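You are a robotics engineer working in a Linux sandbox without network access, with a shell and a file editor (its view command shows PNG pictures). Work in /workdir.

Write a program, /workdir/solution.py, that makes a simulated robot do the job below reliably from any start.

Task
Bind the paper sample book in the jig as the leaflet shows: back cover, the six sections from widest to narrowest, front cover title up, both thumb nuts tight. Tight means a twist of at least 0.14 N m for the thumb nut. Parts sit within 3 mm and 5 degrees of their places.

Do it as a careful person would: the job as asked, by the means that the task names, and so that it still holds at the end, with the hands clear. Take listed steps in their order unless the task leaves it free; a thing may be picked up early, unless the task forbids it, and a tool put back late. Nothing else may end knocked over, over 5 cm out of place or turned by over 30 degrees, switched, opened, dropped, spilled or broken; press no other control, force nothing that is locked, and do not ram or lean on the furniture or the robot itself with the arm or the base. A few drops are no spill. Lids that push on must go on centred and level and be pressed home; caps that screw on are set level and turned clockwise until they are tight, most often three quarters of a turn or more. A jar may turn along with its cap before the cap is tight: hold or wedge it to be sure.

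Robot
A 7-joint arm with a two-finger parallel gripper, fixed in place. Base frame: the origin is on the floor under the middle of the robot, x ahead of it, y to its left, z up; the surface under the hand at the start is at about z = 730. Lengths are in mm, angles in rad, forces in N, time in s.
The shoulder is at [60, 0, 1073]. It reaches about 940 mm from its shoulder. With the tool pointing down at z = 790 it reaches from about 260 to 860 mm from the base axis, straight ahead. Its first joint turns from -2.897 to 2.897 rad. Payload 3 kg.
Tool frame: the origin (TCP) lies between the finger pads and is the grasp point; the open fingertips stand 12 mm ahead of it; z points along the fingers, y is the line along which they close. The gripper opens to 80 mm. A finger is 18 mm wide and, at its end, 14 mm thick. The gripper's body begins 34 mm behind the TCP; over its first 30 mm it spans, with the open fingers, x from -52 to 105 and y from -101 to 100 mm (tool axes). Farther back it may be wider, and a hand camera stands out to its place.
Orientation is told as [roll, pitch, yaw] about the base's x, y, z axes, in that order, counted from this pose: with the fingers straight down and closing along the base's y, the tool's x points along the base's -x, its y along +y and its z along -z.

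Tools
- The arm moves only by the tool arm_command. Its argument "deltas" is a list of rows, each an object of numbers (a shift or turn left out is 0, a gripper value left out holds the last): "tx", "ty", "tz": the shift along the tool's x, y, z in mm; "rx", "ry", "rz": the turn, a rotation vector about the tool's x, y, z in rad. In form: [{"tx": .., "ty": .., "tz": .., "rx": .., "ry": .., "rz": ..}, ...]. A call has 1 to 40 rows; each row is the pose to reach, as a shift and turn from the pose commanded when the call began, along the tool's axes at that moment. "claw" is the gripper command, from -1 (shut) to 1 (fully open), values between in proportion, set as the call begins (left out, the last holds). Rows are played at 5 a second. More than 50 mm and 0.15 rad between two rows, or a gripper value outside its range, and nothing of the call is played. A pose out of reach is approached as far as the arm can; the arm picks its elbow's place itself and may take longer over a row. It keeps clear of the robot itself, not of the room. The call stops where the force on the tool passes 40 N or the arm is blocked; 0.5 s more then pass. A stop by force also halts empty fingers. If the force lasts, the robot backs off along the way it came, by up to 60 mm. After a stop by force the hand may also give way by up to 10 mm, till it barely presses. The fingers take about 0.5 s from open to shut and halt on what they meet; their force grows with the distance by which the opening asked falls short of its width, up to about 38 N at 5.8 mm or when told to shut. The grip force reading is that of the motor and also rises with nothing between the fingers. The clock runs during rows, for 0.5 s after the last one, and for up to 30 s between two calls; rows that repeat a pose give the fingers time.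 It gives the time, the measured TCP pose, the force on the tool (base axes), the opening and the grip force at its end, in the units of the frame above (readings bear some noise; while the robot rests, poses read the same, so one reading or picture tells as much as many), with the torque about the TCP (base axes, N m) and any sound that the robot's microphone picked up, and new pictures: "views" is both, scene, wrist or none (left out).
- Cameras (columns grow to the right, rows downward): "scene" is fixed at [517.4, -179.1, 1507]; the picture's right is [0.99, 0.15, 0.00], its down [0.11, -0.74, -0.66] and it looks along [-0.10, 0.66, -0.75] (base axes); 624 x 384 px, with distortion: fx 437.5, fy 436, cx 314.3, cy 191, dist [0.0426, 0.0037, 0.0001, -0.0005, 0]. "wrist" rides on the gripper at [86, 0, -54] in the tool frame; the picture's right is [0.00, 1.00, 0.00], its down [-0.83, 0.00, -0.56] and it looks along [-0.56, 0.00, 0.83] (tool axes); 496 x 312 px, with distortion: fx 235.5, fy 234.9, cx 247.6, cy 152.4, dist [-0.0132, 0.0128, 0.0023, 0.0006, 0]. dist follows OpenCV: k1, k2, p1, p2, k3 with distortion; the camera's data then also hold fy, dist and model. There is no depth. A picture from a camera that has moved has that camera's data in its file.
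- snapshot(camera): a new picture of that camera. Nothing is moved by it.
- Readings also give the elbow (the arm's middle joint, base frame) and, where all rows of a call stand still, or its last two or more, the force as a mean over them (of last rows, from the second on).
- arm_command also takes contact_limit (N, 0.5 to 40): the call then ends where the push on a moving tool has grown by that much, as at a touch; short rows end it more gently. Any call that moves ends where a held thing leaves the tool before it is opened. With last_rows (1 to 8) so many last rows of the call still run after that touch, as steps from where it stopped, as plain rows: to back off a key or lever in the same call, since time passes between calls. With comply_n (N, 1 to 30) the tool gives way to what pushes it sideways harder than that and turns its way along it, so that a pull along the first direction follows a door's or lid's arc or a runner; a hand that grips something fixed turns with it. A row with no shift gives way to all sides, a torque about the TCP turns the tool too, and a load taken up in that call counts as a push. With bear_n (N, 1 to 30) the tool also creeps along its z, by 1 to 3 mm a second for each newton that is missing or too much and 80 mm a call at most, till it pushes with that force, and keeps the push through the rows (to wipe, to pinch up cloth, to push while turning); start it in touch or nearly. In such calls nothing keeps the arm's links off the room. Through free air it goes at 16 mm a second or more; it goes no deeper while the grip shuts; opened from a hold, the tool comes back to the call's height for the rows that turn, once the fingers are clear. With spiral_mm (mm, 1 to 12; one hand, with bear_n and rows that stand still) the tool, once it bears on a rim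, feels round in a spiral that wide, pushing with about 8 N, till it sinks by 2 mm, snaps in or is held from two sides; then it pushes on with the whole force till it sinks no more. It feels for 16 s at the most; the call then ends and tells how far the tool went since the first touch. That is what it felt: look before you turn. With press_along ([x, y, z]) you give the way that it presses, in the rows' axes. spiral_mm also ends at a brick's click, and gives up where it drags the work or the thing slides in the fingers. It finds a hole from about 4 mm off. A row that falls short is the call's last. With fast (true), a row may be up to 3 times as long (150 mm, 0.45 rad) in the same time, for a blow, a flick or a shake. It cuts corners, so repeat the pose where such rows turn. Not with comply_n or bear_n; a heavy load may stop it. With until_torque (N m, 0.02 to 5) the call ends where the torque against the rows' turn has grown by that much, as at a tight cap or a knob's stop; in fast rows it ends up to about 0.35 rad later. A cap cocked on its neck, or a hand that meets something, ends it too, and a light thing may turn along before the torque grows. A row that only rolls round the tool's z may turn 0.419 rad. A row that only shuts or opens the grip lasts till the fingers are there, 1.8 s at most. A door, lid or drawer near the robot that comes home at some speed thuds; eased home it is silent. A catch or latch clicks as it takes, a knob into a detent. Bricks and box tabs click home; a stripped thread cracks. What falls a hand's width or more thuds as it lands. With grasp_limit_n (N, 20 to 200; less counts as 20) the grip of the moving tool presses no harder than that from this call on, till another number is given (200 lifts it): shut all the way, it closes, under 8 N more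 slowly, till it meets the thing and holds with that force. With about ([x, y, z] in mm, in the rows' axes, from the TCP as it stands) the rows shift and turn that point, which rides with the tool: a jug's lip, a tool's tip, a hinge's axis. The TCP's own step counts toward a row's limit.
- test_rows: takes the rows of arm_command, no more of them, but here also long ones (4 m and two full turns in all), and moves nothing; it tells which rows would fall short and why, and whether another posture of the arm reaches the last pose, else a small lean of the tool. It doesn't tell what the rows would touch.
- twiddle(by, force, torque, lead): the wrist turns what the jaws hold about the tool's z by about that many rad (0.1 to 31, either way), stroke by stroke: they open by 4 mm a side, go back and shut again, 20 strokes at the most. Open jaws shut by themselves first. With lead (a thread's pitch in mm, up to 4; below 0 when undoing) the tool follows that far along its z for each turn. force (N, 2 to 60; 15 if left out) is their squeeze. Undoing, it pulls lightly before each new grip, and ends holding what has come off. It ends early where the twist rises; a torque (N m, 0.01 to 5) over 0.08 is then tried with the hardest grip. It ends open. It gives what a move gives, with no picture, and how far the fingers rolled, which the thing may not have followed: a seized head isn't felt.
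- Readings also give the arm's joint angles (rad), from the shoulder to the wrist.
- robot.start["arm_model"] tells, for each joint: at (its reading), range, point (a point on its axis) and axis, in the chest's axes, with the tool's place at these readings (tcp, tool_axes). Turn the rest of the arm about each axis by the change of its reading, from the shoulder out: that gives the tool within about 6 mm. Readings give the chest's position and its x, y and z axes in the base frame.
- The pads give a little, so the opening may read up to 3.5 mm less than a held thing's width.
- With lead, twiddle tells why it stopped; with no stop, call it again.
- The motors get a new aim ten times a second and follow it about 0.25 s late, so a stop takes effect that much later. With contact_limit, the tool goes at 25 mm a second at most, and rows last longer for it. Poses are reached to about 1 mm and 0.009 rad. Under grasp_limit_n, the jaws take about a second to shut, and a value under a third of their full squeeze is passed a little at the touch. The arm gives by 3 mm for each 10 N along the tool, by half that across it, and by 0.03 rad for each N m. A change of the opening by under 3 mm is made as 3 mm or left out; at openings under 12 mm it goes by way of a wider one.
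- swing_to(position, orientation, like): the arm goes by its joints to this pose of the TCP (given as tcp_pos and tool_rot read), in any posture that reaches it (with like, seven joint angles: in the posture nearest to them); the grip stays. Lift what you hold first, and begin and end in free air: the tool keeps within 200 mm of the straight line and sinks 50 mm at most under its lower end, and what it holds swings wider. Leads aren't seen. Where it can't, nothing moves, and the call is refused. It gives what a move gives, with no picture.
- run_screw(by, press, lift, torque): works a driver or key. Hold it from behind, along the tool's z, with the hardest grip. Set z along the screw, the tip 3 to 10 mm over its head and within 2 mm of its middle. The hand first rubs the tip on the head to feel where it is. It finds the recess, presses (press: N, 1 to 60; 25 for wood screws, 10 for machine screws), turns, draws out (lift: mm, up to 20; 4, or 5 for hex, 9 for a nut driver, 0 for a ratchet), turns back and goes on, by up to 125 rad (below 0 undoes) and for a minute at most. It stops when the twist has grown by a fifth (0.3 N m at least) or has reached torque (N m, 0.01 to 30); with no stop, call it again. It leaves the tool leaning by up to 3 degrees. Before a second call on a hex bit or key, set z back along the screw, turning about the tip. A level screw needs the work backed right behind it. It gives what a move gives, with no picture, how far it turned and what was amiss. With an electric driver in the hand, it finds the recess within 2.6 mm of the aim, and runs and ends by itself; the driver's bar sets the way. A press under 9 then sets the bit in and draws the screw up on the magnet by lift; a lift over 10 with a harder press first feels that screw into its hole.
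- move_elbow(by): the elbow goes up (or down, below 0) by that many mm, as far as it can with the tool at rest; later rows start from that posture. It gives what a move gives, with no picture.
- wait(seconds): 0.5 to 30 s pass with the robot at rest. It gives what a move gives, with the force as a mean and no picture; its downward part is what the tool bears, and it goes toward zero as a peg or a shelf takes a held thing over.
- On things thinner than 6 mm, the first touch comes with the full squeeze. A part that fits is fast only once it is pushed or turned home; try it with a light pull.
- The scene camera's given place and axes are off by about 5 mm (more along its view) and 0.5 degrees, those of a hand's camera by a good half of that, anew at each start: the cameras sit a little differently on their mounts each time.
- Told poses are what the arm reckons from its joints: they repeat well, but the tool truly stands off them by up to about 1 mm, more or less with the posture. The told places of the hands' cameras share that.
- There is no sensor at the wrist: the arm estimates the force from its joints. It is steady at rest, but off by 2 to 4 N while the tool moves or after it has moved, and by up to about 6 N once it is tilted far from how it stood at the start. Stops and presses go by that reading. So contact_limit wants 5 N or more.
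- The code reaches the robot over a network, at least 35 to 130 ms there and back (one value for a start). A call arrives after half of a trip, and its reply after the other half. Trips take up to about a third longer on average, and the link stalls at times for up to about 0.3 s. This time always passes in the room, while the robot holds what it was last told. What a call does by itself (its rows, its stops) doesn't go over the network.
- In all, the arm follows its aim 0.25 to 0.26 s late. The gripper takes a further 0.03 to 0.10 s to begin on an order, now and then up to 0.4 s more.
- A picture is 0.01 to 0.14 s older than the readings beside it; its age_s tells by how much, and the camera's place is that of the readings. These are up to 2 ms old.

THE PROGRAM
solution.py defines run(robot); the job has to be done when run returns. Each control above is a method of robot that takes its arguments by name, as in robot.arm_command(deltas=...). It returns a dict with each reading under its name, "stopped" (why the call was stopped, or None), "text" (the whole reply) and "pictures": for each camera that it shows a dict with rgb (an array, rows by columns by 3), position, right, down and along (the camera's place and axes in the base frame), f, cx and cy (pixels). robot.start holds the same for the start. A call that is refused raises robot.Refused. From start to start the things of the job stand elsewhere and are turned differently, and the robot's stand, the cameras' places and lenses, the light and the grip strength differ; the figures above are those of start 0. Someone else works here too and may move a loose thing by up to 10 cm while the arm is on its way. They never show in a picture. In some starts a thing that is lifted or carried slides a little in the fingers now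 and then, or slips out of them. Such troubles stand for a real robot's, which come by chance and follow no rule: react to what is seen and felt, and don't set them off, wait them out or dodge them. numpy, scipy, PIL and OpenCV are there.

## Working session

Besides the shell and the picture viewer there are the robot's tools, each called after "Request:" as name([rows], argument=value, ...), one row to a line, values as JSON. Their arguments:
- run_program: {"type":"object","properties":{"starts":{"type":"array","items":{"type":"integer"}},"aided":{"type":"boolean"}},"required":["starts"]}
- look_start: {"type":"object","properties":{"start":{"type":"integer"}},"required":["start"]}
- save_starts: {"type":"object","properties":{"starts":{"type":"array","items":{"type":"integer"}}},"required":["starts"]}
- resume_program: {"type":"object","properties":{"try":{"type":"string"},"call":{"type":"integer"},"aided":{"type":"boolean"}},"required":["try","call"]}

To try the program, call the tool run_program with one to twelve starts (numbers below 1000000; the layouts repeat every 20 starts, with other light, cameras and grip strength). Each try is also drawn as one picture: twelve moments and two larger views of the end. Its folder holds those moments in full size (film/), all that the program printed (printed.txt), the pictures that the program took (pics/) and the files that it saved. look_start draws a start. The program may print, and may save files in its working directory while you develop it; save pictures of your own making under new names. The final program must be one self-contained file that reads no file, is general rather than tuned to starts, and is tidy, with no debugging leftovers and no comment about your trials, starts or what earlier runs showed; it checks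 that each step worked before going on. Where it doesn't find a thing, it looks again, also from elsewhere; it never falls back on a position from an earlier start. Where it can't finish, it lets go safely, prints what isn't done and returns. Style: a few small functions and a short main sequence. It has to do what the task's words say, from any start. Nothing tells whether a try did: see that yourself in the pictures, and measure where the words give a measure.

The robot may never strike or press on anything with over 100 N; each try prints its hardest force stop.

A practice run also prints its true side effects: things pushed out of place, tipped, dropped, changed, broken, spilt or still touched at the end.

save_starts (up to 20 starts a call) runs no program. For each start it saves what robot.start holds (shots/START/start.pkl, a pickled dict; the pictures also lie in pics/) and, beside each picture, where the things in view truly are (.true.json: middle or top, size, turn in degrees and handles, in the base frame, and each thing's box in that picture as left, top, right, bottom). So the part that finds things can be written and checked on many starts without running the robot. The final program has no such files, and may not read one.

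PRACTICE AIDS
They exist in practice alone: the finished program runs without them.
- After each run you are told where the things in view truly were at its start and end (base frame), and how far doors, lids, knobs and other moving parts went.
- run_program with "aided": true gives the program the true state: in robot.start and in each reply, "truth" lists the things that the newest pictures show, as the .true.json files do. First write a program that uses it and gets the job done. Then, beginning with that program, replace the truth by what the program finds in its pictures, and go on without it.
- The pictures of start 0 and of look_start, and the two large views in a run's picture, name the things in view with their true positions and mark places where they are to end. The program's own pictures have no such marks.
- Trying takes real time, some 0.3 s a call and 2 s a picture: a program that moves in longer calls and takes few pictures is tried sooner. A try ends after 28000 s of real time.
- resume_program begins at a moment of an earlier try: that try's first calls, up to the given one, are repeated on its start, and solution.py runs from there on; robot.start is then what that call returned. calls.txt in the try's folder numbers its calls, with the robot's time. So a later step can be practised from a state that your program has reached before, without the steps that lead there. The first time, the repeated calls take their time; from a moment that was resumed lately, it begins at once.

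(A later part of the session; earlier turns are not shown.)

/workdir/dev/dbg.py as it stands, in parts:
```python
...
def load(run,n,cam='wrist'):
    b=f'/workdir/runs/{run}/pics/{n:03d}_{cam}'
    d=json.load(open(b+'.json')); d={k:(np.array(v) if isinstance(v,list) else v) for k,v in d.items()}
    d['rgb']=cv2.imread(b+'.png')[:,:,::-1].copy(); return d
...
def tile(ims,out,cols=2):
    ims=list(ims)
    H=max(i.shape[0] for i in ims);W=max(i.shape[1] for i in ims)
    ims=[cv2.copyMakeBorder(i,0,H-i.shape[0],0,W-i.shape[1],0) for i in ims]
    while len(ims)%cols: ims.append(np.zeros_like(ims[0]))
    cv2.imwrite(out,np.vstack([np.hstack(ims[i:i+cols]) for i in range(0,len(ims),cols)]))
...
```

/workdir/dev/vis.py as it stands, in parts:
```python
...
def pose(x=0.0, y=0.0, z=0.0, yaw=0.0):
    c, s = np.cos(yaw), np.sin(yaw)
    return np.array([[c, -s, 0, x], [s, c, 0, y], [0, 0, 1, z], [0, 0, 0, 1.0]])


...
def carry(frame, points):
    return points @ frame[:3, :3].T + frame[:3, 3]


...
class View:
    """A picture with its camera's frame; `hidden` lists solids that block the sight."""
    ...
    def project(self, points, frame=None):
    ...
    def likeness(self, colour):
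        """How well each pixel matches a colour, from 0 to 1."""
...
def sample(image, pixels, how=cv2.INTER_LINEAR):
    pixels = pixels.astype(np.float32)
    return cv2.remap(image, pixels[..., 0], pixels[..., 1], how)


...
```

Request:
run_program(starts=[0,1,2,3,4,5,6,7,8,9], aided=true)

```text
start 0: the program ran to its end; ended at 32 s after 19 calls; force stops 0; side effects: none; picture: runs/008_start0/film.png
truly, at the start (base frame, mm): binding jig middle [402.0, 504.0, 739.0], turned 128.0 degrees; back cover middle [134.0, 593.0, 775.0], turned -45.0 degrees; blue paper section middle [597.0, 322.0, 752.0], turned -39.0 degrees; green paper section middle [300.0, 759.0, 752.0], turned -45.0 degrees; yellow paper section middle [194.0, 653.0, 752.0], turned -45.0 degrees; orange paper section middle [505.0, 209.0, 752.0], turned -39.0 degrees; pink paper section middle [648.0, 384.0, 752.0], turned -39.0 degrees; red paper section middle [246.0, 706.0, 752.0], turned -45.0 degrees; front cover middle [549.0, 263.0, 751.0], turned -39.0 degrees; thumb nut middle [270.0, 593.0, 745.0], turned -45.0 degrees; thumb nut middle [489.0, 341.0, 745.0], turned -39.0 degrees; left paper board middle [230.0, 661.0, 739.0], turned -45.0 degrees
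truly, at the end (base frame, mm): binding jig middle [402.0, 504.0, 739.0], turned 128.0 degrees; blue paper section middle [597.0, 322.0, 752.0], turned -39.0 degrees; green paper section middle [300.0, 759.0, 752.0], turned -45.0 degrees; orange paper section middle [505.0, 209.0, 752.0], turned -39.0 degrees; pink paper section middle [648.0, 384.0, 752.0], turned -39.0 degrees; red paper section middle [246.0, 706.0, 752.0], turned -45.0 degrees; front cover middle [549.0, 263.0, 751.0], turned -39.0 degrees; thumb nut middle [489.0, 341.0, 745.0], turned -39.0 degrees; right paper board middle [560.0, 309.0, 739.0], turned -39.0 degrees

start 1: the program ran to its end; ended at 31 s after 19 calls; force stops 0; side effects: none; picture: runs/008_start1/film.png
truly, at the start (base frame, mm): binding jig middle [402.0, 579.0, 739.0], turned 50.0 degrees; back cover middle [125.0, 661.0, 775.0], turned -52.0 degrees; blue paper section middle [590.0, 387.0, 752.0], turned -50.0 degrees; green paper section middle [311.0, 805.0, 752.0], turned -52.0 degrees; yellow paper section middle [192.0, 713.0, 752.0], turned -52.0 degrees; orange paper section middle [479.0, 293.0, 752.0], turned -50.0 degrees; pink paper section middle [651.0, 439.0, 752.0], turned -50.0 degrees; red paper section middle [251.0, 758.0, 752.0], turned -52.0 degrees; front cover middle [532.0, 338.0, 751.0], turned -50.0 degrees; thumb nut middle [260.0, 644.0, 745.0], turned -52.0 degrees; thumb nut middle [487.0, 425.0, 745.0], turned -50.0 degrees; left paper board middle [229.0, 716.0, 739.0], turned -52.0 degrees
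truly, at the end (base frame, mm): binding jig middle [402.0, 579.0, 739.0], turned 50.0 degrees; blue paper section middle [590.0, 387.0, 752.0], turned -50.0 degrees; green paper section middle [311.0, 805.0, 752.0], turned -52.0 degrees; orange paper section middle [479.0, 293.0, 752.0], turned -50.0 degrees; pink paper section middle [651.0, 439.0, 752.0], turned -50.0 degrees; front cover middle [532.0, 338.0, 751.0], turned -50.0 degrees; thumb nut middle [487.0, 425.0, 745.0], turned -50.0 degrees; right paper board middle [551.0, 381.0, 739.0], turned -50.0 degrees

start 2: the program ran to its end; ended at 29 s after 19 calls; force stops 0; side effects: none; picture: runs/008_start2/film.png
truly, at the start (base frame, mm): binding jig middle [495.0, 537.0, 739.0], turned -45.0 degrees; back cover middle [226.0, 655.0, 775.0], turned -54.0 degrees; blue paper section middle [692.0, 362.0, 752.0], turned -50.0 degrees; green paper section middle [417.0, 792.0, 752.0], turned -54.0 degrees; yellow paper section middle [295.0, 704.0, 752.0], turned -54.0 degrees; orange paper section middle [580.0, 269.0, 752.0], turned -50.0 degrees; pink paper section middle [754.0, 413.0, 752.0], turned -50.0 degrees; red paper section middle [355.0, 747.0, 752.0], turned -54.0 degrees; front cover middle [634.0, 313.0, 751.0], turned -50.0 degrees; thumb nut middle [372.0, 633.0, 745.0], turned -85.0 degrees; thumb nut middle [589.0, 401.0, 745.0], turned -50.0 degrees; right paper board middle [653.0, 356.0, 739.0], turned -50.0 degrees
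truly, at the end (base frame, mm): binding jig middle [495.0, 537.0, 739.0], turned -45.0 degrees; back cover middle [226.0, 655.0, 775.0], turned -54.0 degrees; blue paper section middle [692.0, 362.0, 752.0], turned -50.0 degrees; green paper section middle [417.0, 792.0, 752.0], turned -54.0 degrees; yellow paper section middle [295.0, 704.0, 752.0], turned -54.0 degrees; orange paper section middle [580.0, 269.0, 752.0], turned -50.0 degrees; pink paper section middle [754.0, 413.0, 752.0], turned -50.0 degrees; red paper section middle [355.0, 747.0, 752.0], turned -54.0 degrees; front cover middle [634.0, 313.0, 751.0], turned -50.0 degrees; thumb nut middle [372.0, 633.0, 745.0], turned -85.0 degrees; thumb nut middle [589.0, 401.0, 745.0], turned -50.0 degrees; right paper board middle [653.0, 356.0, 739.0], turned -50.0 degrees

start 3: the program ran to its end; ended at 30 s after 19 calls; force stops 0; side effects: none; picture: runs/008_start3/film.png
truly, at the start (base frame, mm): binding jig middle [438.0, 438.0, 739.0], turned 50.0 degrees; back cover middle [182.0, 554.0, 775.0], turned -37.0 degrees; blue paper section middle [641.0, 290.0, 752.0], turned -43.0 degrees; green paper section middle [324.0, 741.0, 752.0], turned -37.0 degrees; yellow paper section middle [233.0, 622.0, 752.0], turned -37.0 degrees; orange paper section middle [541.0, 183.0, 752.0], turned -43.0 degrees; pink paper section middle [695.0, 348.0, 752.0], turned -43.0 degrees; red paper section middle [278.0, 680.0, 752.0], turned -37.0 degrees; front cover middle [589.0, 234.0, 751.0], turned -43.0 degrees; thumb nut middle [316.0, 572.0, 745.0], turned -37.0 degrees; thumb nut middle [534.0, 316.0, 745.0], turned -43.0 degrees; left paper board middle [268.0,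 634.0, 739.0], turned -37.0 degrees
truly, at the end (base frame, mm): binding jig middle [438.0, 438.0, 739.0], turned 50.0 degrees; blue paper section middle [641.0, 290.0, 752.0], turned -43.0 degrees; green paper section middle [324.0, 741.0, 752.0], turned -37.0 degrees; yellow paper section middle [233.0, 622.0, 752.0], turned -37.0 degrees; orange paper section middle [541.0, 183.0, 752.0], turned -43.0 degrees; pink paper section middle [695.0, 348.0, 752.0], turned -43.0 degrees; red paper section middle [278.0, 680.0, 752.0], turned -37.0 degrees; front cover middle [589.0, 234.0, 751.0], turned -43.0 degrees; thumb nut middle [534.0, 316.0, 745.0], turned -43.0 degrees; right paper board middle [603.0, 279.0, 739.0], turned -43.0 degrees

start 4: the program ran to its end; ended at 32 s after 19 calls; force stops 0; side effects: none; picture: runs/008_start4/film.png
truly, at the start (base frame, mm): binding jig middle [318.0, 573.0, 739.0], turned -45.0 degrees; back cover middle [65.0, 665.0, 775.0], turned -43.0 degrees; blue paper section middle [516.0, 416.0, 752.0], turned -50.0 degrees; green paper section middle [226.0, 836.0, 752.0], turned -43.0 degrees; yellow paper section middle [123.0, 727.0, 752.0], turned -43.0 degrees; orange paper section middle [404.0, 322.0, 752.0], turned -50.0 degrees; pink paper section middle [577.0, 467.0, 752.0], turned -50.0 degrees; red paper section middle [174.0, 781.0, 752.0], turned -43.0 degrees; front cover middle [458.0, 367.0, 751.0], turned -50.0 degrees; thumb nut middle [200.0, 669.0, 745.0], turned -43.0 degrees; thumb nut middle [413.0, 454.0, 745.0], turned -50.0 degrees; right paper board middle [477.0, 409.0, 739.0], turned -50.0 degrees
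truly, at the end (base frame, mm): binding jig middle [318.0, 573.0, 739.0], turned -45.0 degrees; back cover middle [65.0, 665.0, 775.0], turned -43.0 degrees; blue paper section middle [516.0, 416.0, 752.0], turned -50.0 degrees; green paper section middle [226.0, 836.0, 752.0], turned -43.0 degrees; yellow paper section middle [123.0, 727.0, 752.0], turned -43.0 degrees; orange paper section middle [404.0, 322.0, 752.0], turned -50.0 degrees; pink paper section middle [577.0, 467.0, 752.0], turned -50.0 degrees; red paper section middle [174.0, 781.0, 752.0], turned -43.0 degrees; front cover middle [458.0, 367.0, 751.0], turned -50.0 degrees; thumb nut middle [200.0, 669.0, 745.0], turned -43.0 degrees; thumb nut middle [413.0, 454.0, 745.0], turned -50.0 degrees; right paper board middle [477.0, 409.0, 739.0], turned -50.0 degrees

start 5: the program ran to its end; ended at 31 s after 19 calls; force stops 0; side effects: none; picture: runs/008_start5/film.png
truly, at the start (base frame, mm): binding jig middle [391.0, 528.0, 739.0], turned -32.0 degrees; back cover middle [131.0, 600.0, 775.0], turned -45.0 degrees; blue paper section middle [579.0, 335.0, 752.0], turned -38.0 degrees; green paper section middle [296.0, 767.0, 752.0], turned -45.0 degrees; yellow paper section middle [190.0, 661.0, 752.0], turned -45.0 degrees; orange paper section middle [488.0, 221.0, 752.0], turned -38.0 degrees; pink paper section middle [628.0, 398.0, 752.0], turned -38.0 degrees; red paper section middle [243.0, 713.0, 752.0], turned -45.0 degrees; front cover middle [532.0, 276.0, 751.0], turned -38.0 degrees; thumb nut middle [266.0, 601.0, 745.0], turned -45.0 degrees; thumb nut middle [470.0, 352.0, 745.0], turned -38.0 degrees; left paper board middle [227.0,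 668.0, 739.0], turned -45.0 degrees
truly, at the end (base frame, mm): binding jig middle [391.0, 528.0, 739.0], turned -32.0 degrees; back cover middle [131.0, 600.0, 775.0], turned -45.0 degrees; blue paper section middle [579.0, 335.0, 752.0], turned -38.0 degrees; green paper section middle [296.0, 767.0, 752.0], turned -45.0 degrees; yellow paper section middle [190.0, 661.0, 752.0], turned -45.0 degrees; orange paper section middle [488.0, 221.0, 752.0], turned -38.0 degrees; pink paper section middle [628.0, 398.0, 752.0], turned -38.0 degrees; red paper section middle [243.0, 713.0, 752.0], turned -45.0 degrees; front cover middle [532.0, 276.0, 751.0], turned -38.0 degrees; thumb nut middle [266.0, 601.0, 745.0], turned -45.0 degrees; thumb nut middle [470.0, 352.0, 745.0], turned -38.0 degrees; right paper board middle [542.0, 321.0, 739.0], turned -38.0 degrees

start 6: the program ran to its end; ended at 30 s after 19 calls; force stops 0; side effects: none; picture: runs/008_start6/film.png
truly, at the start (base frame, mm): binding jig middle [570.0, 105.0, 739.0], turned 36.0 degrees; back cover middle [453.0, 392.0, 775.0], turned -92.0 degrees; blue paper section middle [599.0, -156.0, 752.0], turned -103.0 degrees; green paper section middle [687.0, 382.0, 752.0], turned -92.0 degrees; yellow paper section middle [538.0, 388.0, 752.0], turned -92.0 degrees; orange paper section middle [457.0, -124.0, 752.0], turned -103.0 degrees; pink paper section middle [677.0, -174.0, 752.0], turned -103.0 degrees; red paper section middle [612.0, 385.0, 752.0], turned -92.0 degrees; front cover middle [525.0, -139.0, 751.0], turned -103.0 degrees; thumb nut middle [544.0, 292.0, 745.0], turned -92.0 degrees; thumb nut middle [567.0, -50.0, 745.0], turned -103.0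 degrees; right paper board middle [570.0, -129.0, 739.0], turned -103.0 degrees
truly, at the end (base frame, mm): binding jig middle [570.0, 105.0, 739.0], turned 36.0 degrees; back cover middle [453.0, 392.0, 775.0], turned -92.0 degrees; blue paper section middle [599.0, -156.0, 752.0], turned -103.0 degrees; green paper section middle [687.0, 382.0, 752.0], turned -92.0 degrees; yellow paper section middle [538.0, 388.0, 752.0], turned -92.0 degrees; orange paper section middle [457.0, -124.0, 752.0], turned -103.0 degrees; pink paper section middle [677.0, -174.0, 752.0], turned -103.0 degrees; red paper section middle [612.0, 385.0, 752.0], turned -92.0 degrees; front cover middle [525.0, -139.0, 751.0], turned -103.0 degrees; thumb nut middle [544.0, 292.0, 745.0], turned -92.0 degrees; thumb nut middle [567.0, -50.0, 745.0], turned -103.0 degrees; right paper board middle [570.0, -129.0, 739.0], turned -103.0 degrees

start 7: the program ran to its end; ended at 30 s after 19 calls; force stops 0; side effects: none; picture: runs/008_start7/film.png
truly, at the start (base frame, mm): binding jig middle [495.0, 537.0, 739.0], turned -45.0 degrees; back cover middle [251.0, 623.0, 775.0], turned -37.0 degrees; blue paper section middle [694.0, 391.0, 752.0], turned -49.0 degrees; green paper section middle [391.0, 812.0, 752.0], turned -37.0 degrees; yellow paper section middle [302.0, 691.0, 752.0], turned -37.0 degrees; orange paper section middle [583.0, 295.0, 752.0], turned -49.0 degrees; pink paper section middle [754.0, 443.0, 752.0], turned -49.0 degrees; red paper section middle [346.0, 751.0, 752.0], turned -37.0 degrees; front cover middle [636.0, 341.0, 751.0], turned -49.0 degrees; thumb nut middle [386.0, 643.0, 745.0], turned -37.0 degrees; thumb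 nut middle [590.0, 428.0, 745.0], turned -49.0 degrees; left paper board middle [337.0, 704.0, 739.0], turned -37.0 degrees; right paper board middle [655.0, 383.0, 739.0], turned -49.0 degrees
truly, at the end (base frame, mm): binding jig middle [495.0, 537.0, 739.0], turned -45.0 degrees; back cover middle [251.0, 623.0, 775.0], turned -37.0 degrees; blue paper section middle [694.0, 391.0, 752.0], turned -49.0 degrees; orange paper section middle [583.0, 295.0, 752.0], turned -49.0 degrees; pink paper section middle [754.0, 443.0, 752.0], turned -49.0 degrees; front cover middle [636.0, 341.0, 751.0], turned -49.0 degrees; thumb nut middle [590.0, 428.0, 745.0], turned -49.0 degrees; right paper board middle [655.0, 383.0, 739.0], turned -49.0 degrees

start 8: the program ran to its end; ended at 30 s after 19 calls; force stops 0; side effects: none; picture: runs/008_start8/film.png
truly, at the start (base frame, mm): binding jig middle [424.0, 467.0, 739.0], turned -45.0 degrees; back cover middle [176.0, 563.0, 775.0], turned -41.0 degrees; blue paper section middle [652.0, 286.0, 752.0], turned -31.0 degrees; green paper section middle [331.0, 740.0, 752.0], turned -41.0 degrees; yellow paper section middle [232.0, 627.0, 752.0], turned -41.0 degrees; orange paper section middle [576.0, 162.0, 752.0], turned -31.0 degrees; pink paper section middle [693.0, 355.0, 752.0], turned -31.0 degrees; red paper section middle [281.0, 682.0, 752.0], turned -41.0 degrees; front cover middle [612.0, 221.0, 751.0], turned -31.0 degrees; thumb nut middle [311.0, 572.0, 745.0], turned -41.0 degrees; thumb nut middle [542.0, 290.0, 745.0], turned -31.0 degrees; right paper board middle [617.0, 268.0, 739.0], turned -31.0 degrees
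truly, at the end (base frame, mm): binding jig middle [424.0, 467.0, 739.0], turned -45.0 degrees; back cover middle [176.0, 563.0, 775.0], turned -41.0 degrees; blue paper section middle [652.0, 286.0, 752.0], turned -31.0 degrees; green paper section middle [331.0, 740.0, 752.0], turned -41.0 degrees; yellow paper section middle [232.0, 627.0, 752.0], turned -41.0 degrees; orange paper section middle [576.0, 162.0, 752.0], turned -31.0 degrees; pink paper section middle [693.0, 355.0, 752.0], turned -31.0 degrees; red paper section middle [281.0, 682.0, 752.0], turned -41.0 degrees; front cover middle [612.0, 221.0, 751.0], turned -31.0 degrees; thumb nut middle [311.0, 572.0, 745.0], turned -41.0 degrees; thumb nut middle [542.0, 290.0, 745.0], turned -31.0 degrees; right paper board middle [617.0, 268.0, 739.0], turned -31.0 degrees

start 9: the program ran to its end; ended at 32 s after 19 calls; force stops 0; side effects: none; picture: runs/008_start9/film.png
truly, at the start (base frame, mm): binding jig middle [354.0, 608.0, 739.0], turned -45.0 degrees; back cover middle [89.0, 702.0, 775.0], turned -53.0 degrees; blue paper section middle [580.0, 426.0, 752.0], turned -32.0 degrees; green paper section middle [276.0, 845.0, 752.0], turned -53.0 degrees; yellow paper section middle [157.0, 754.0, 752.0], turned -53.0 degrees; orange paper section middle [502.0, 302.0, 752.0], turned -32.0 degrees; pink paper section middle [623.0, 493.0, 752.0], turned -32.0 degrees; red paper section middle [216.0, 799.0, 752.0], turned -53.0 degrees; front cover middle [539.0, 361.0, 751.0], turned -32.0 degrees; thumb nut middle [224.0, 684.0, 745.0], turned -53.0 degrees; thumb nut middle [470.0, 432.0, 745.0], turned -32.0 degrees
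truly, at the end (base frame, mm): binding jig middle [354.0, 608.0, 739.0], turned -45.0 degrees; back cover middle [89.0, 702.0, 775.0], turned -53.0 degrees; blue paper section middle [580.0, 426.0, 752.0], turned -32.0 degrees; green paper section middle [276.0, 845.0, 752.0], turned -53.0 degrees; yellow paper section middle [157.0, 754.0, 752.0], turned -53.0 degrees; orange paper section middle [502.0, 302.0, 752.0], turned -32.0 degrees; pink paper section middle [623.0, 493.0, 752.0], turned -32.0 degrees; red paper section middle [216.0, 799.0, 752.0], turned -53.0 degrees; front cover middle [539.0, 361.0, 751.0], turned -32.0 degrees; thumb nut middle [224.0, 684.0, 745.0], turned -53.0 degrees; thumb nut middle [470.0, 432.0, 745.0], turned -32.0 degrees; right paper board middle [545.0, 408.0, 739.0], turned -32.0 degrees
```

Request:
run_program(starts=[10,11,12,13,14,15,16,17,18,19], aided=true)

```text
start 10: the program ran to its end; ended at 30 s after 19 calls; force stops 0; side effects: none; picture: runs/009_start10/film.png
truly, at the start (base frame, mm): binding jig middle [574.0, -402.0, 739.0], turned 121.0 degrees; back cover middle [641.0, -157.0, 775.0], turned -136.0 degrees; blue paper section middle [386.0, -623.0, 752.0], turned -144.0 degrees; green paper section middle [804.0, -326.0, 752.0], turned -136.0 degrees; yellow paper section middle [700.0, -218.0, 752.0], turned -136.0 degrees; orange paper section middle [301.0, -504.0, 752.0], turned -144.0 degrees; pink paper section middle [433.0, -688.0, 752.0], turned -144.0 degrees; red paper section middle [751.0, -271.0, 752.0], turned -136.0 degrees; front cover middle [342.0, -561.0, 751.0], turned -144.0 degrees; thumb nut middle [639.0, -292.0, 745.0], turned -136.0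 degrees; thumb nut middle [433.0, -523.0, 745.0], turned -144.0 degrees; right paper board middle [383.0, -583.0, 739.0], turned -144.0 degrees
truly, at the end (base frame, mm): binding jig middle [574.0, -402.0, 739.0], turned 121.0 degrees; back cover middle [641.0, -157.0, 775.0], turned -136.0 degrees; blue paper section middle [386.0, -623.0, 752.0], turned -144.0 degrees; green paper section middle [804.0, -326.0, 752.0], turned -136.0 degrees; yellow paper section middle [700.0, -218.0, 752.0], turned -136.0 degrees; orange paper section middle [301.0, -504.0, 752.0], turned -144.0 degrees; pink paper section middle [433.0, -688.0, 752.0], turned -144.0 degrees; red paper section middle [751.0, -271.0, 752.0], turned -136.0 degrees; front cover middle [342.0, -561.0, 751.0], turned -144.0 degrees; thumb nut middle [639.0, -292.0, 745.0], turned -136.0 degrees; thumb nut middle [433.0, -523.0, 745.0], turned -144.0 degrees; right paper board middle [383.0, -583.0, 739.0], turned -144.0 degrees

start 11: the program ran to its end; ended at 30 s after 19 calls; force stops 0; side effects: none; picture: runs/009_start11/film.png
truly, at the start (base frame, mm): binding jig middle [389.0, 573.0, 739.0], turned -45.0 degrees; back cover middle [123.0, 660.0, 775.0], turned -36.0 degrees; blue paper section middle [615.0, 380.0, 752.0], turned -54.0 degrees; green paper section middle [261.0, 850.0, 752.0], turned -36.0 degrees; yellow paper section middle [173.0, 729.0, 752.0], turned -36.0 degrees; orange paper section middle [498.0, 294.0, 752.0], turned -54.0 degrees; pink paper section middle [680.0, 428.0, 752.0], turned -54.0 degrees; red paper section middle [217.0, 788.0, 752.0], turned -36.0 degrees; front cover middle [554.0, 335.0, 751.0], turned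 -54.0 degrees; thumb nut middle [257.0, 681.0, 745.0], turned -36.0 degrees; thumb nut middle [515.0, 426.0, 745.0], turned -54.0 degrees; right paper board middle [576.0, 376.0, 739.0], turned -54.0 degrees
truly, at the end (base frame, mm): binding jig middle [389.0, 573.0, 739.0], turned -45.0 degrees; back cover middle [123.0, 660.0, 775.0], turned -36.0 degrees; blue paper section middle [615.0, 380.0, 752.0], turned -54.0 degrees; green paper section middle [261.0, 850.0, 752.0], turned -36.0 degrees; yellow paper section middle [173.0, 729.0, 752.0], turned -36.0 degrees; orange paper section middle [498.0, 294.0, 752.0], turned -54.0 degrees; pink paper section middle [680.0, 428.0, 752.0], turned -54.0 degrees; red paper section middle [217.0, 788.0, 752.0], turned -36.0 degrees; front cover middle [554.0, 335.0, 751.0], turned -54.0 degrees; thumb nut middle [257.0, 681.0, 745.0], turned -36.0 degrees; thumb nut middle [515.0, 426.0, 745.0], turned -54.0 degrees; right paper board middle [576.0, 376.0, 739.0], turned -54.0 degrees

start 12: the program ran to its end; ended at 31 s after 19 calls; force stops 0; side effects: none; picture: runs/009_start12/film.png
truly, at the start (base frame, mm): binding jig middle [354.0, 467.0, 739.0], turned -45.0 degrees; back cover middle [99.0, 561.0, 775.0], turned -43.0 degrees; blue paper section middle [535.0, 307.0, 752.0], turned -47.0 degrees; green paper section middle [260.0, 732.0, 752.0], turned -43.0 degrees; yellow paper section middle [157.0, 623.0, 752.0], turned -43.0 degrees; orange paper section middle [427.0, 208.0, 752.0], turned -47.0 degrees; pink paper section middle [594.0, 361.0, 752.0], turned -47.0 degrees; red paper section middle [208.0, 677.0, 752.0], turned -43.0 degrees; front cover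 middle [479.0, 256.0, 751.0], turned -47.0 degrees; thumb nut middle [234.0, 565.0, 745.0], turned -43.0 degrees; thumb nut middle [430.0, 341.0, 745.0], turned -47.0 degrees; right paper board middle [496.0, 299.0, 739.0], turned -47.0 degrees
truly, at the end (base frame, mm): binding jig middle [354.0, 467.0, 739.0], turned -45.0 degrees; back cover middle [99.0, 561.0, 775.0], turned -43.0 degrees; blue paper section middle [535.0, 307.0, 752.0], turned -47.0 degrees; green paper section middle [260.0, 732.0, 752.0], turned -43.0 degrees; yellow paper section middle [157.0, 623.0, 752.0], turned -43.0 degrees; orange paper section middle [427.0, 208.0, 752.0], turned -47.0 degrees; pink paper section middle [594.0, 361.0, 752.0], turned -47.0 degrees; red paper section middle [208.0, 677.0, 752.0], turned -43.0 degrees; front cover middle [479.0, 256.0, 751.0], turned -47.0 degrees; thumb nut middle [234.0, 565.0, 745.0], turned -43.0 degrees; thumb nut middle [430.0, 341.0, 745.0], turned -47.0 degrees; right paper board middle [496.0, 299.0, 739.0], turned -47.0 degrees

start 13: the program ran to its end; ended at 30 s after 19 calls; force stops 0; side effects: none; picture: runs/009_start13/film.png
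truly, at the start (base frame, mm): binding jig middle [374.0, 544.0, 739.0], turned 38.0 degrees; back cover middle [74.0, 647.0, 775.0], turned -55.0 degrees; blue paper section middle [579.0, 361.0, 752.0], turned -38.0 degrees; green paper section middle [267.0, 782.0, 752.0], turned -55.0 degrees; yellow paper section middle [144.0, 696.0, 752.0], turned -55.0 degrees; orange paper section middle [490.0, 246.0, 752.0], turned -38.0 degrees; pink paper section middle [628.0, 425.0, 752.0], turned -38.0 degrees; red paper section middle [204.0, 739.0, 752.0], turned -55.0 degrees; front cover middle [533.0, 301.0, 751.0], turned -38.0 degrees; thumb nut middle [208.0, 624.0, 745.0], turned -55.0 degrees; thumb nut middle [470.0, 378.0, 745.0], turned -38.0 degrees; right paper board middle [543.0, 347.0, 739.0], turned -38.0 degrees
truly, at the end (base frame, mm): binding jig middle [374.0, 544.0, 739.0], turned 38.0 degrees; back cover middle [74.0, 647.0, 775.0], turned -55.0 degrees; blue paper section middle [579.0, 361.0, 752.0], turned -38.0 degrees; green paper section middle [267.0, 782.0, 752.0], turned -55.0 degrees; yellow paper section middle [144.0, 696.0, 752.0], turned -55.0 degrees; orange paper section middle [490.0, 246.0, 752.0], turned -38.0 degrees; pink paper section middle [628.0, 425.0, 752.0], turned -38.0 degrees; red paper section middle [204.0, 739.0, 752.0], turned -55.0 degrees; front cover middle [533.0, 301.0, 751.0], turned -38.0 degrees; thumb nut middle [208.0, 624.0, 745.0], turned -55.0 degrees; thumb nut middle [470.0, 378.0, 745.0], turned -38.0 degrees; right paper board middle [543.0, 347.0, 739.0], turned -38.0 degrees

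start 14: the program ran to its end; ended at 31 s after 19 calls; force stops 0; side effects: none; picture: runs/009_start14/film.png
truly, at the start (base frame, mm): binding jig middle [297.0, 568.0, 739.0], turned 134.0 degrees; back cover middle [54.0, 660.0, 775.0], turned -45.0 degrees; blue paper section middle [513.0, 404.0, 752.0], turned -60.0 degrees; green paper section middle [220.0, 826.0, 752.0], turned -45.0 degrees; yellow paper section middle [114.0, 720.0, 752.0], turned -45.0 degrees; orange paper section middle [386.0, 330.0, 752.0], turned -60.0 degrees; pink paper section middle [582.0, 444.0, 752.0], turned -60.0 degrees; red paper section middle [166.0, 772.0, 752.0], turned -45.0 degrees; front cover middle [447.0, 366.0, 751.0], turned -60.0 degrees; thumb nut middle [190.0, 660.0, 745.0], turned -45.0 degrees; thumb nut middle [418.0, 460.0, 745.0], turned -60.0 degrees; left paper board middle [150.0, 728.0, 739.0], turned -45.0 degrees
truly, at the end (base frame, mm): binding jig middle [297.0, 568.0, 739.0], turned 134.0 degrees; back cover middle [54.0, 660.0, 775.0], turned -45.0 degrees; blue paper section middle [513.0, 404.0, 752.0], turned -60.0 degrees; green paper section middle [220.0, 826.0, 752.0], turned -45.0 degrees; yellow paper section middle [114.0, 720.0, 752.0], turned -45.0 degrees; orange paper section middle [386.0, 330.0, 752.0], turned -60.0 degrees; pink paper section middle [582.0, 444.0, 752.0], turned -60.0 degrees; red paper section middle [166.0, 772.0, 752.0], turned -45.0 degrees; front cover middle [447.0, 366.0, 751.0], turned -60.0 degrees; thumb nut middle [190.0, 660.0, 745.0], turned -45.0 degrees; thumb nut middle [418.0, 460.0, 745.0], turned -60.0 degrees; right paper board middle [473.0,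 404.0, 739.0], turned -60.0 degrees

start 15: the program ran to its end; ended at 31 s after 19 calls; force stops 0; side effects: none; picture: runs/009_start15/film.png
truly, at the start (base frame, mm): binding jig middle [386.0, 553.0, 739.0], turned -164.0 degrees; back cover middle [121.0, 675.0, 775.0], turned -59.0 degrees; blue paper section middle [578.0, 417.0, 752.0], turned -40.0 degrees; green paper section middle [323.0, 796.0, 752.0], turned -59.0 degrees; yellow paper section middle [194.0, 719.0, 752.0], turned -59.0 degrees; orange paper section middle [484.0, 305.0, 752.0], turned -40.0 degrees; pink paper section middle [629.0, 478.0, 752.0], turned -40.0 degrees; red paper section middle [258.0, 757.0, 752.0], turned -59.0 degrees; front cover middle [529.0, 359.0, 751.0], turned -40.0 degrees; thumb nut middle [253.0, 642.0, 745.0], turned -59.0 degrees; thumb nut middle [472.0, 460.0, 745.0], turned -147.0 degrees
truly, at the end (base frame, mm): binding jig middle [386.0, 553.0, 739.0], turned -164.0 degrees; back cover middle [121.0, 675.0, 775.0], turned -59.0 degrees; blue paper section middle [578.0, 417.0, 752.0], turned -40.0 degrees; green paper section middle [323.0, 796.0, 752.0], turned -59.0 degrees; yellow paper section middle [194.0, 719.0, 752.0], turned -59.0 degrees; orange paper section middle [484.0, 305.0, 752.0], turned -40.0 degrees; pink paper section middle [629.0, 478.0, 752.0], turned -40.0 degrees; red paper section middle [258.0, 757.0, 752.0], turned -59.0 degrees; front cover middle [529.0, 359.0, 751.0], turned -40.0 degrees; thumb nut middle [253.0, 642.0, 745.0], turned -59.0 degrees; thumb nut middle [472.0, 460.0, 745.0], turned -147.0 degrees; right paper board middle [541.0, 404.0, 739.0], turned -40.0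 degrees

start 16: the program ran to its end; ended at 31 s after 19 calls; force stops 0; side effects: none; picture: runs/009_start16/film.png
truly, at the start (base frame, mm): binding jig middle [396.0, 554.0, 739.0], turned -110.0 degrees; back cover middle [157.0, 640.0, 775.0], turned -42.0 degrees; blue paper section middle [636.0, 359.0, 752.0], turned -59.0 degrees; green paper section middle [315.0, 814.0, 752.0], turned -42.0 degrees; yellow paper section middle [214.0, 703.0, 752.0], turned -42.0 degrees; orange paper section middle [511.0, 284.0, 752.0], turned -59.0 degrees; pink paper section middle [705.0, 401.0, 752.0], turned -59.0 degrees; red paper section middle [264.0, 758.0, 752.0], turned -42.0 degrees; front cover middle [571.0, 320.0, 751.0], turned -59.0 degrees; thumb nut middle [293.0, 647.0, 745.0], turned -42.0 degrees; thumb nut middle [541.0, 414.0, 745.0], turned -59.0 degrees; left paper board middle [250.0, 713.0, 739.0], turned -42.0 degrees
truly, at the end (base frame, mm): binding jig middle [396.0, 554.0, 739.0], turned -110.0 degrees; back cover middle [157.0, 640.0, 775.0], turned -42.0 degrees; blue paper section middle [636.0, 359.0, 752.0], turned -59.0 degrees; green paper section middle [315.0, 814.0, 752.0], turned -42.0 degrees; yellow paper section middle [214.0, 703.0, 752.0], turned -42.0 degrees; orange paper section middle [511.0, 284.0, 752.0], turned -59.0 degrees; pink paper section middle [705.0, 401.0, 752.0], turned -59.0 degrees; red paper section middle [264.0, 758.0, 752.0], turned -42.0 degrees; front cover middle [571.0, 320.0, 751.0], turned -59.0 degrees; thumb nut middle [293.0, 647.0, 745.0], turned -42.0 degrees; thumb nut middle [541.0, 414.0, 745.0], turned -59.0 degrees; right paper board middle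 [597.0, 359.0, 739.0], turned -59.0 degrees

start 17: the program ran to its end; ended at 31 s after 19 calls; force stops 0; side effects: none; picture: runs/009_start17/film.png
truly, at the start (base frame, mm): binding jig middle [367.0, 439.0, 739.0], turned -168.0 degrees; back cover middle [131.0, 518.0, 775.0], turned -44.0 degrees; blue paper section middle [583.0, 272.0, 752.0], turned -63.0 degrees; green paper section middle [295.0, 686.0, 752.0], turned -44.0 degrees; yellow paper section middle [190.0, 579.0, 752.0], turned -44.0 degrees; orange paper section middle [453.0, 206.0, 752.0], turned -63.0 degrees; pink paper section middle [654.0, 309.0, 752.0], turned -63.0 degrees; red paper section middle [242.0, 632.0, 752.0], turned -44.0 degrees; front cover middle [515.0, 238.0, 751.0], turned -63.0 degrees; thumb nut middle [266.0, 520.0, 745.0], turned -44.0 degrees; thumb nut middle [491.0, 333.0, 745.0], turned -63.0 degrees; right paper board middle [543.0, 275.0, 739.0], turned -63.0 degrees; sample book leaflet middle [590.0, 633.0, 863.0], turned -45.0 degrees; left paper board middle [226.0, 587.0, 739.0], turned -44.0 degrees
truly, at the end (base frame, mm): binding jig middle [367.0, 439.0, 739.0], turned -168.0 degrees; back cover middle [131.0, 518.0, 775.0], turned -44.0 degrees; blue paper section middle [583.0, 272.0, 752.0], turned -63.0 degrees; green paper section middle [295.0, 686.0, 752.0], turned -44.0 degrees; yellow paper section middle [190.0, 579.0, 752.0], turned -44.0 degrees; orange paper section middle [453.0, 206.0, 752.0], turned -63.0 degrees; pink paper section middle [654.0, 309.0, 752.0], turned -63.0 degrees; red paper section middle [242.0, 632.0, 752.0], turned -44.0 degrees; front cover middle [515.0, 238.0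, 751.0], turned -63.0 degrees; thumb nut middle [266.0, 520.0, 745.0], turned -44.0 degrees; thumb nut middle [491.0, 333.0, 745.0], turned -63.0 degrees; right paper board middle [543.0, 275.0, 739.0], turned -63.0 degrees

start 18: the program ran to its end; ended at 30 s after 19 calls; force stops 0; side effects: none; picture: runs/009_start18/film.png
truly, at the start (base frame, mm): binding jig middle [296.0, 578.0, 739.0], turned -108.0 degrees; back cover middle [64.0, 680.0, 775.0], turned -46.0 degrees; blue paper section middle [500.0, 402.0, 752.0], turned -50.0 degrees; green paper section middle [232.0, 844.0, 752.0], turned -46.0 degrees; yellow paper section middle [125.0, 740.0, 752.0], turned -46.0 degrees; orange paper section middle [388.0, 308.0, 752.0], turned -50.0 degrees; pink paper section middle [562.0, 453.0, 752.0], turned -50.0 degrees; red paper section middle [178.0, 791.0, 752.0], turned -46.0 degrees; front cover middle [442.0, 353.0, 751.0], turned -50.0 degrees; thumb nut middle [200.0, 678.0, 745.0], turned -46.0 degrees; thumb nut middle [387.0, 433.0, 745.0], turned -25.0 degrees; right paper board middle [461.0, 396.0, 739.0], turned -50.0 degrees
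truly, at the end (base frame, mm): binding jig middle [296.0, 578.0, 739.0], turned -108.0 degrees; back cover middle [64.0, 680.0, 775.0], turned -46.0 degrees; blue paper section middle [500.0, 402.0, 752.0], turned -50.0 degrees; green paper section middle [232.0, 844.0, 752.0], turned -46.0 degrees; yellow paper section middle [125.0, 740.0, 752.0], turned -46.0 degrees; orange paper section middle [388.0, 308.0, 752.0], turned -50.0 degrees; pink paper section middle [562.0, 453.0, 752.0], turned -50.0 degrees; red paper section middle [178.0, 791.0, 752.0], turned -46.0 degrees; front cover middle [442.0, 353.0, 751.0], turned -50.0 degrees; thumb nut middle [200.0, 678.0, 745.0], turned -46.0 degrees; thumb nut middle [387.0, 433.0, 745.0], turned -25.0 degrees; right paper board middle [461.0, 396.0, 739.0], turned -50.0 degrees

start 19: the program ran to its end; ended at 32 s after 19 calls; force stops 0; side effects: none; picture: runs/009_start19/film.png
truly, at the start (base frame, mm): binding jig middle [381.0, 537.0, 739.0], turned -121.0 degrees; back cover middle [108.0, 635.0, 775.0], turned -42.0 degrees; blue paper section middle [570.0, 372.0, 752.0], turned -55.0 degrees; green paper section middle [265.0, 810.0, 752.0], turned -42.0 degrees; yellow paper section middle [165.0, 698.0, 752.0], turned -42.0 degrees; orange paper section middle [450.0, 289.0, 752.0], turned -55.0 degrees; pink paper section middle [636.0, 418.0, 752.0], turned -55.0 degrees; red paper section middle [215.0, 753.0, 752.0], turned -42.0 degrees; front cover middle [507.0, 329.0, 751.0], turned -55.0 degrees; thumb nut middle [263.0, 644.0, 745.0], turned -142.0 degrees; thumb nut middle [471.0, 421.0, 745.0], turned -55.0 degrees
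truly, at the end (base frame, mm): binding jig middle [381.0, 537.0, 739.0], turned -121.0 degrees; back cover middle [108.0, 635.0, 775.0], turned -42.0 degrees; blue paper section middle [570.0, 372.0, 752.0], turned -55.0 degrees; green paper section middle [265.0, 810.0, 752.0], turned -42.0 degrees; yellow paper section middle [165.0, 698.0, 752.0], turned -42.0 degrees; orange paper section middle [450.0, 289.0, 752.0], turned -55.0 degrees; pink paper section middle [636.0, 418.0, 752.0], turned -55.0 degrees; red paper section middle [215.0, 753.0, 752.0], turned -42.0 degrees; front cover middle [507.0, 329.0, 751.0], turned -55.0 degrees; thumb nut middle [263.0, 644.0, 745.0], turned -142.0 degrees; thumb nut middle [471.0, 421.0, 745.0], turned -55.0 degrees; right paper board middle [530.0, 369.0, 739.0], turned -55.0 degrees
```

```bash
cd /workdir; cat > dev/data.py <<'E'
import pickle,glob,numpy as np
def log(s): return pickle.load(open(glob.glob(f'/workdir/runs/00[89]_start{s}/log.pkl')[0],'rb'))
def truth(L):
    T={}
    for e in L:
        for t in e[4]:
            k=t['name'].split()[0]
            if k=='thumb': k='nut%d'%(np.round(np.array(t['centre'][0])))
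            T.setdefault(k,t)
    return T
E
cd dev; python3 - <<'E'
from data import *
import cv2,dbg
ims=[]
for s in range(20):
    L=log(s);T=truth(L)
    lf=T.get('sample')
    if lf is None: print(s,'none'); continue
    a=np.radians(lf['yaw']); R=np.array([[np.cos(a),-np.sin(a)],[np.sin(a),np.cos(a)]])
    loc=lambda k:((np.array(T[k]['centre'][:2])-lf['centre'][:2])@R+[0,96.5]).round()
    moved=[(e[0],t['name']) for e in L for t in e[4] if t['name'].split()[0] in T and np.abs(np.array(t['centre'])-T[t['name'].split()[0]]['centre']).max()>1]
    print(s,lf['centre'],lf['size'],lf['yaw'],'green',loc('green'),T['green']['yaw']-lf['yaw'],'pink',loc('pink'),T['pink']['yaw']-lf['yaw'],'jig',loc('binding'),moved)
    if s<12: ims.append(L[0][1]['rgb'][:,:,::-1])
dbg.tile(ims,'../v/a.png',3)
E
```

```text
0 [532.0, 739.0, 863.0] [420.0, 193.0, 265.0] -47.0 green [-173.  -60.] 2.0 pink [339. -61.] 8.0 jig [  83. -159.] []
1 [635.0, 723.0, 863.0] [420.0, 193.0, 265.0] -44.0 green [-290.  -70.] -8.0 pink [209. -97.] -6.0 jig [ -68. -169.] []
2 [696.0, 739.0, 863.0] [420.0, 193.0, 265.0] -45.0 green [-235.  -63.] -9.0 pink [272. -93.] -5.0 jig [   1. -188.] []
3 [626.0, 668.0, 863.0] [420.0, 193.0, 265.0] -45.0 green [-265.  -65.] 8.0 pink [275. -81.] 2.0 jig [  30. -199.] []
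4 [500.0, 774.0, 863.0] [420.0, 193.0, 265.0] -45.0 green [-238.  -53.] 2.0 pink [272. -66.] -5.0 jig [  13. -174.] []
5 [590.0, 703.0, 863.0] [420.0, 193.0, 265.0] -45.0 green [-253.  -66.] 0.0 pink [243. -92.] 7.0 jig [ -17. -168.] []
6 [863.0, 139.0, 863.0] [420.0, 193.0, 265.0] -89.0 green [-246.  -75.] -3.0 pink [310. -95.] -14.0 jig [  29. -197.] []
7 [696.0, 739.0, 863.0] [420.0, 193.0, 265.0] -45.0 green [-267.  -68.] 8.0 pink [250. -72.] -4.0 jig [   1. -188.] []
8 [608.0, 681.0, 863.0] [420.0, 193.0, 265.0] -46.0 green [-235.  -62.] 5.0 pink [294. -69.] 15.0 jig [  26. -185.] []
9 [628.0, 725.0, 863.0] [420.0, 193.0, 265.0] -45.0 green [-334.  -68.] -8.0 pink [161. -71.] 13.0 jig [-111. -180.] []
10 [739.0, -625.0, 863.0] [420.0, 193.0, 265.0] -135.0 green [-257.  -69.] -1.0 pink [261. -75.] -9.0 jig [ -41. -178.] []
11 [595.0, 768.0, 863.0] [420.0, 193.0, 265.0] -44.0 green [-297.  -77.] 8.0 pink [297. -89.] -10.0 jig [ -13. -187.] []
12 [588.0, 633.0, 863.0] [420.0, 193.0, 265.0] -45.0 green [-302.  -65.] 2.0 pink [197. -92.] -2.0 jig [ -48. -186.] []
13 [518.0, 774.0, 863.0] [420.0, 193.0, 265.0] -45.0 green [-183.  -75.] -10.0 pink [325. -72.] 7.0 jig [  61. -168.] []
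14 [467.0, 819.0, 863.0] [420.0, 193.0, 265.0] -43.0 green [-185.  -67.] -2.0 pink [340. -99.] -17.0 jig [  47. -203.] []
15 [585.0, 767.0, 863.0] [420.0, 193.0, 265.0] -44.0 green [-209.  -65.] -15.0 pink [232. -81.] 4.0 jig [   6. -196.] []
16 [626.0, 739.0, 863.0] [420.0, 193.0, 265.0] -45.0 green [-273.  -70.] 3.0 pink [295. -87.] -14.0 jig [ -32. -197.] []
17 [590.0, 633.0, 863.0] [420.0, 193.0, 265.0] -45.0 green [-246.  -75.] 1.0 pink [274. -87.] -18.0 jig [ -21. -198.] []
18 [520.0, 774.0, 863.0] [420.0, 193.0, 265.0] -45.0 green [-253.  -58.] -1.0 pink [ 257. -101.] -5.0 jig [ -20. -200.] []
19 [555.0, 739.0, 863.0] [420.0, 193.0, 265.0] -45.0 green [-255.  -58.] 3.0 pink [284. -73.] -10.0 jig [  20. -169.] []
```

View /workdir/v/a.png

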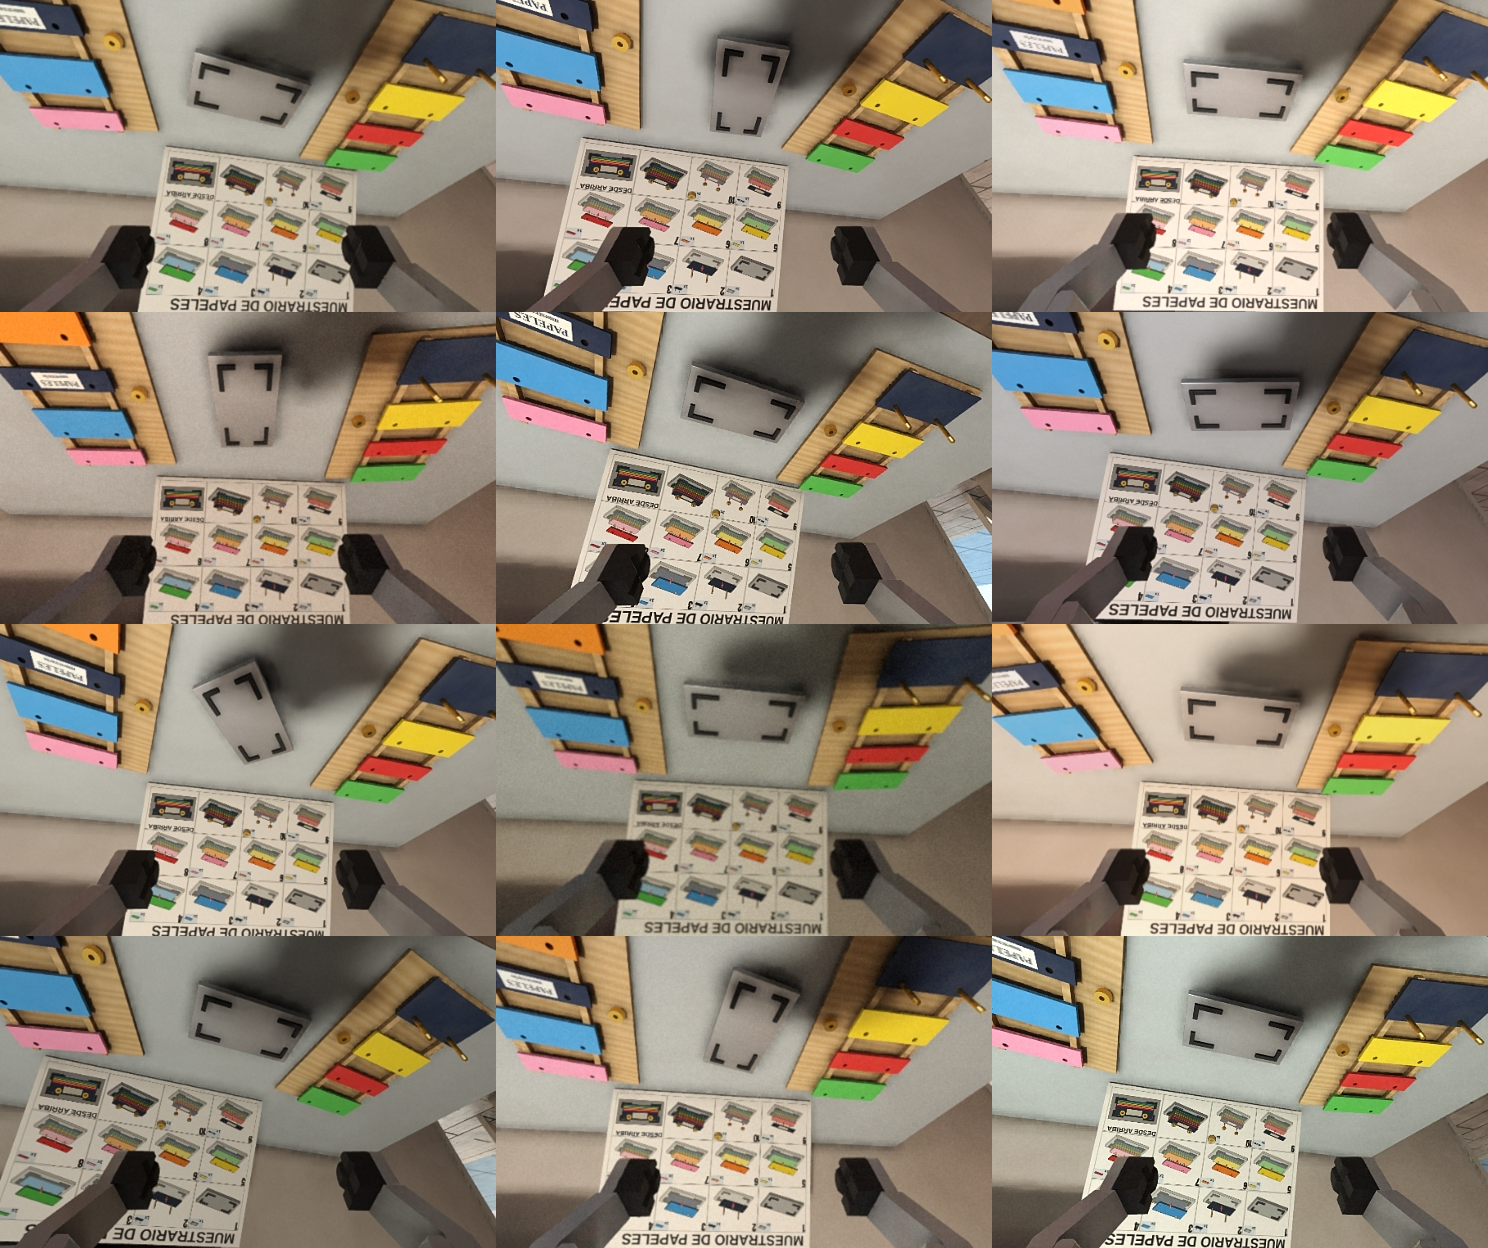

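```bash
cd /workdir/dev; cat > l1.py <<'E'
from data import *
from vis import *
import dbg,pickle
def rect(v,lf,lean,y0=0,z0=0):
    u,h=np.meshgrid(np.arange(-230,230,1.0),np.arange(320,-20,-1.0))
    P=np.dstack([u,y0+h*np.sin(lean),z0+h*np.cos(lean)])
    return sample(v.rgb,v.project(carry(lf,P)))
V=[]
for s in range(20):
    L=log(s);T=truth(L);t=T['sample']
    lf=pose(*t['centre'][:2],730,np.radians(t['yaw']))@pose(0,-96.5)
    V.append((View(L[0][1]),View(pickle.load(open(f'../shots/{s}/start.pkl','rb'))['pictures']['scene']),lf))
ims=[]
for lean in (0.49,):
    A=np.median([rect(v,lf,lean) for v,_,lf in V],0); B=np.median([rect(v,lf,lean) for _,v,lf in V],0)
    for X in (A,B):
        im=cv2.resize(X[:,:,::-1].astype(np.uint8),None,fx=2,fy=2,interpolation=cv2.INTER_CUBIC)
        for x in range(-200,201,50):
            for h in range(0,301,50):
                cv2.circle(im,((x+230)*2,(320-h)*2),2,(255,0,255),-1)
        ims.append(im)
dbg.tile(ims,'../v/a.png',2)
v=View(dict(L[0][1],rgb=np.clip(A*1.3,0,255)))
for c in ('blue','green','yellow','orange','pink','red','navy'):
    m=cv2.GaussianBlur(v.likeness(c),(0,0),4); i=np.unravel_index(m.argmax(),m.shape); print(c,i[1]-230,320-i[0],m.max())
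E
python3 l1.py
```

```text
blue 64 230 0.95278716
green -230 -19 0.9935307
yellow -146 147 0.95354533
orange -47 148 0.93802893
pink 58 150 0.83957297
red 143 155 0.8438855
navy -36 220 0.66275465
```

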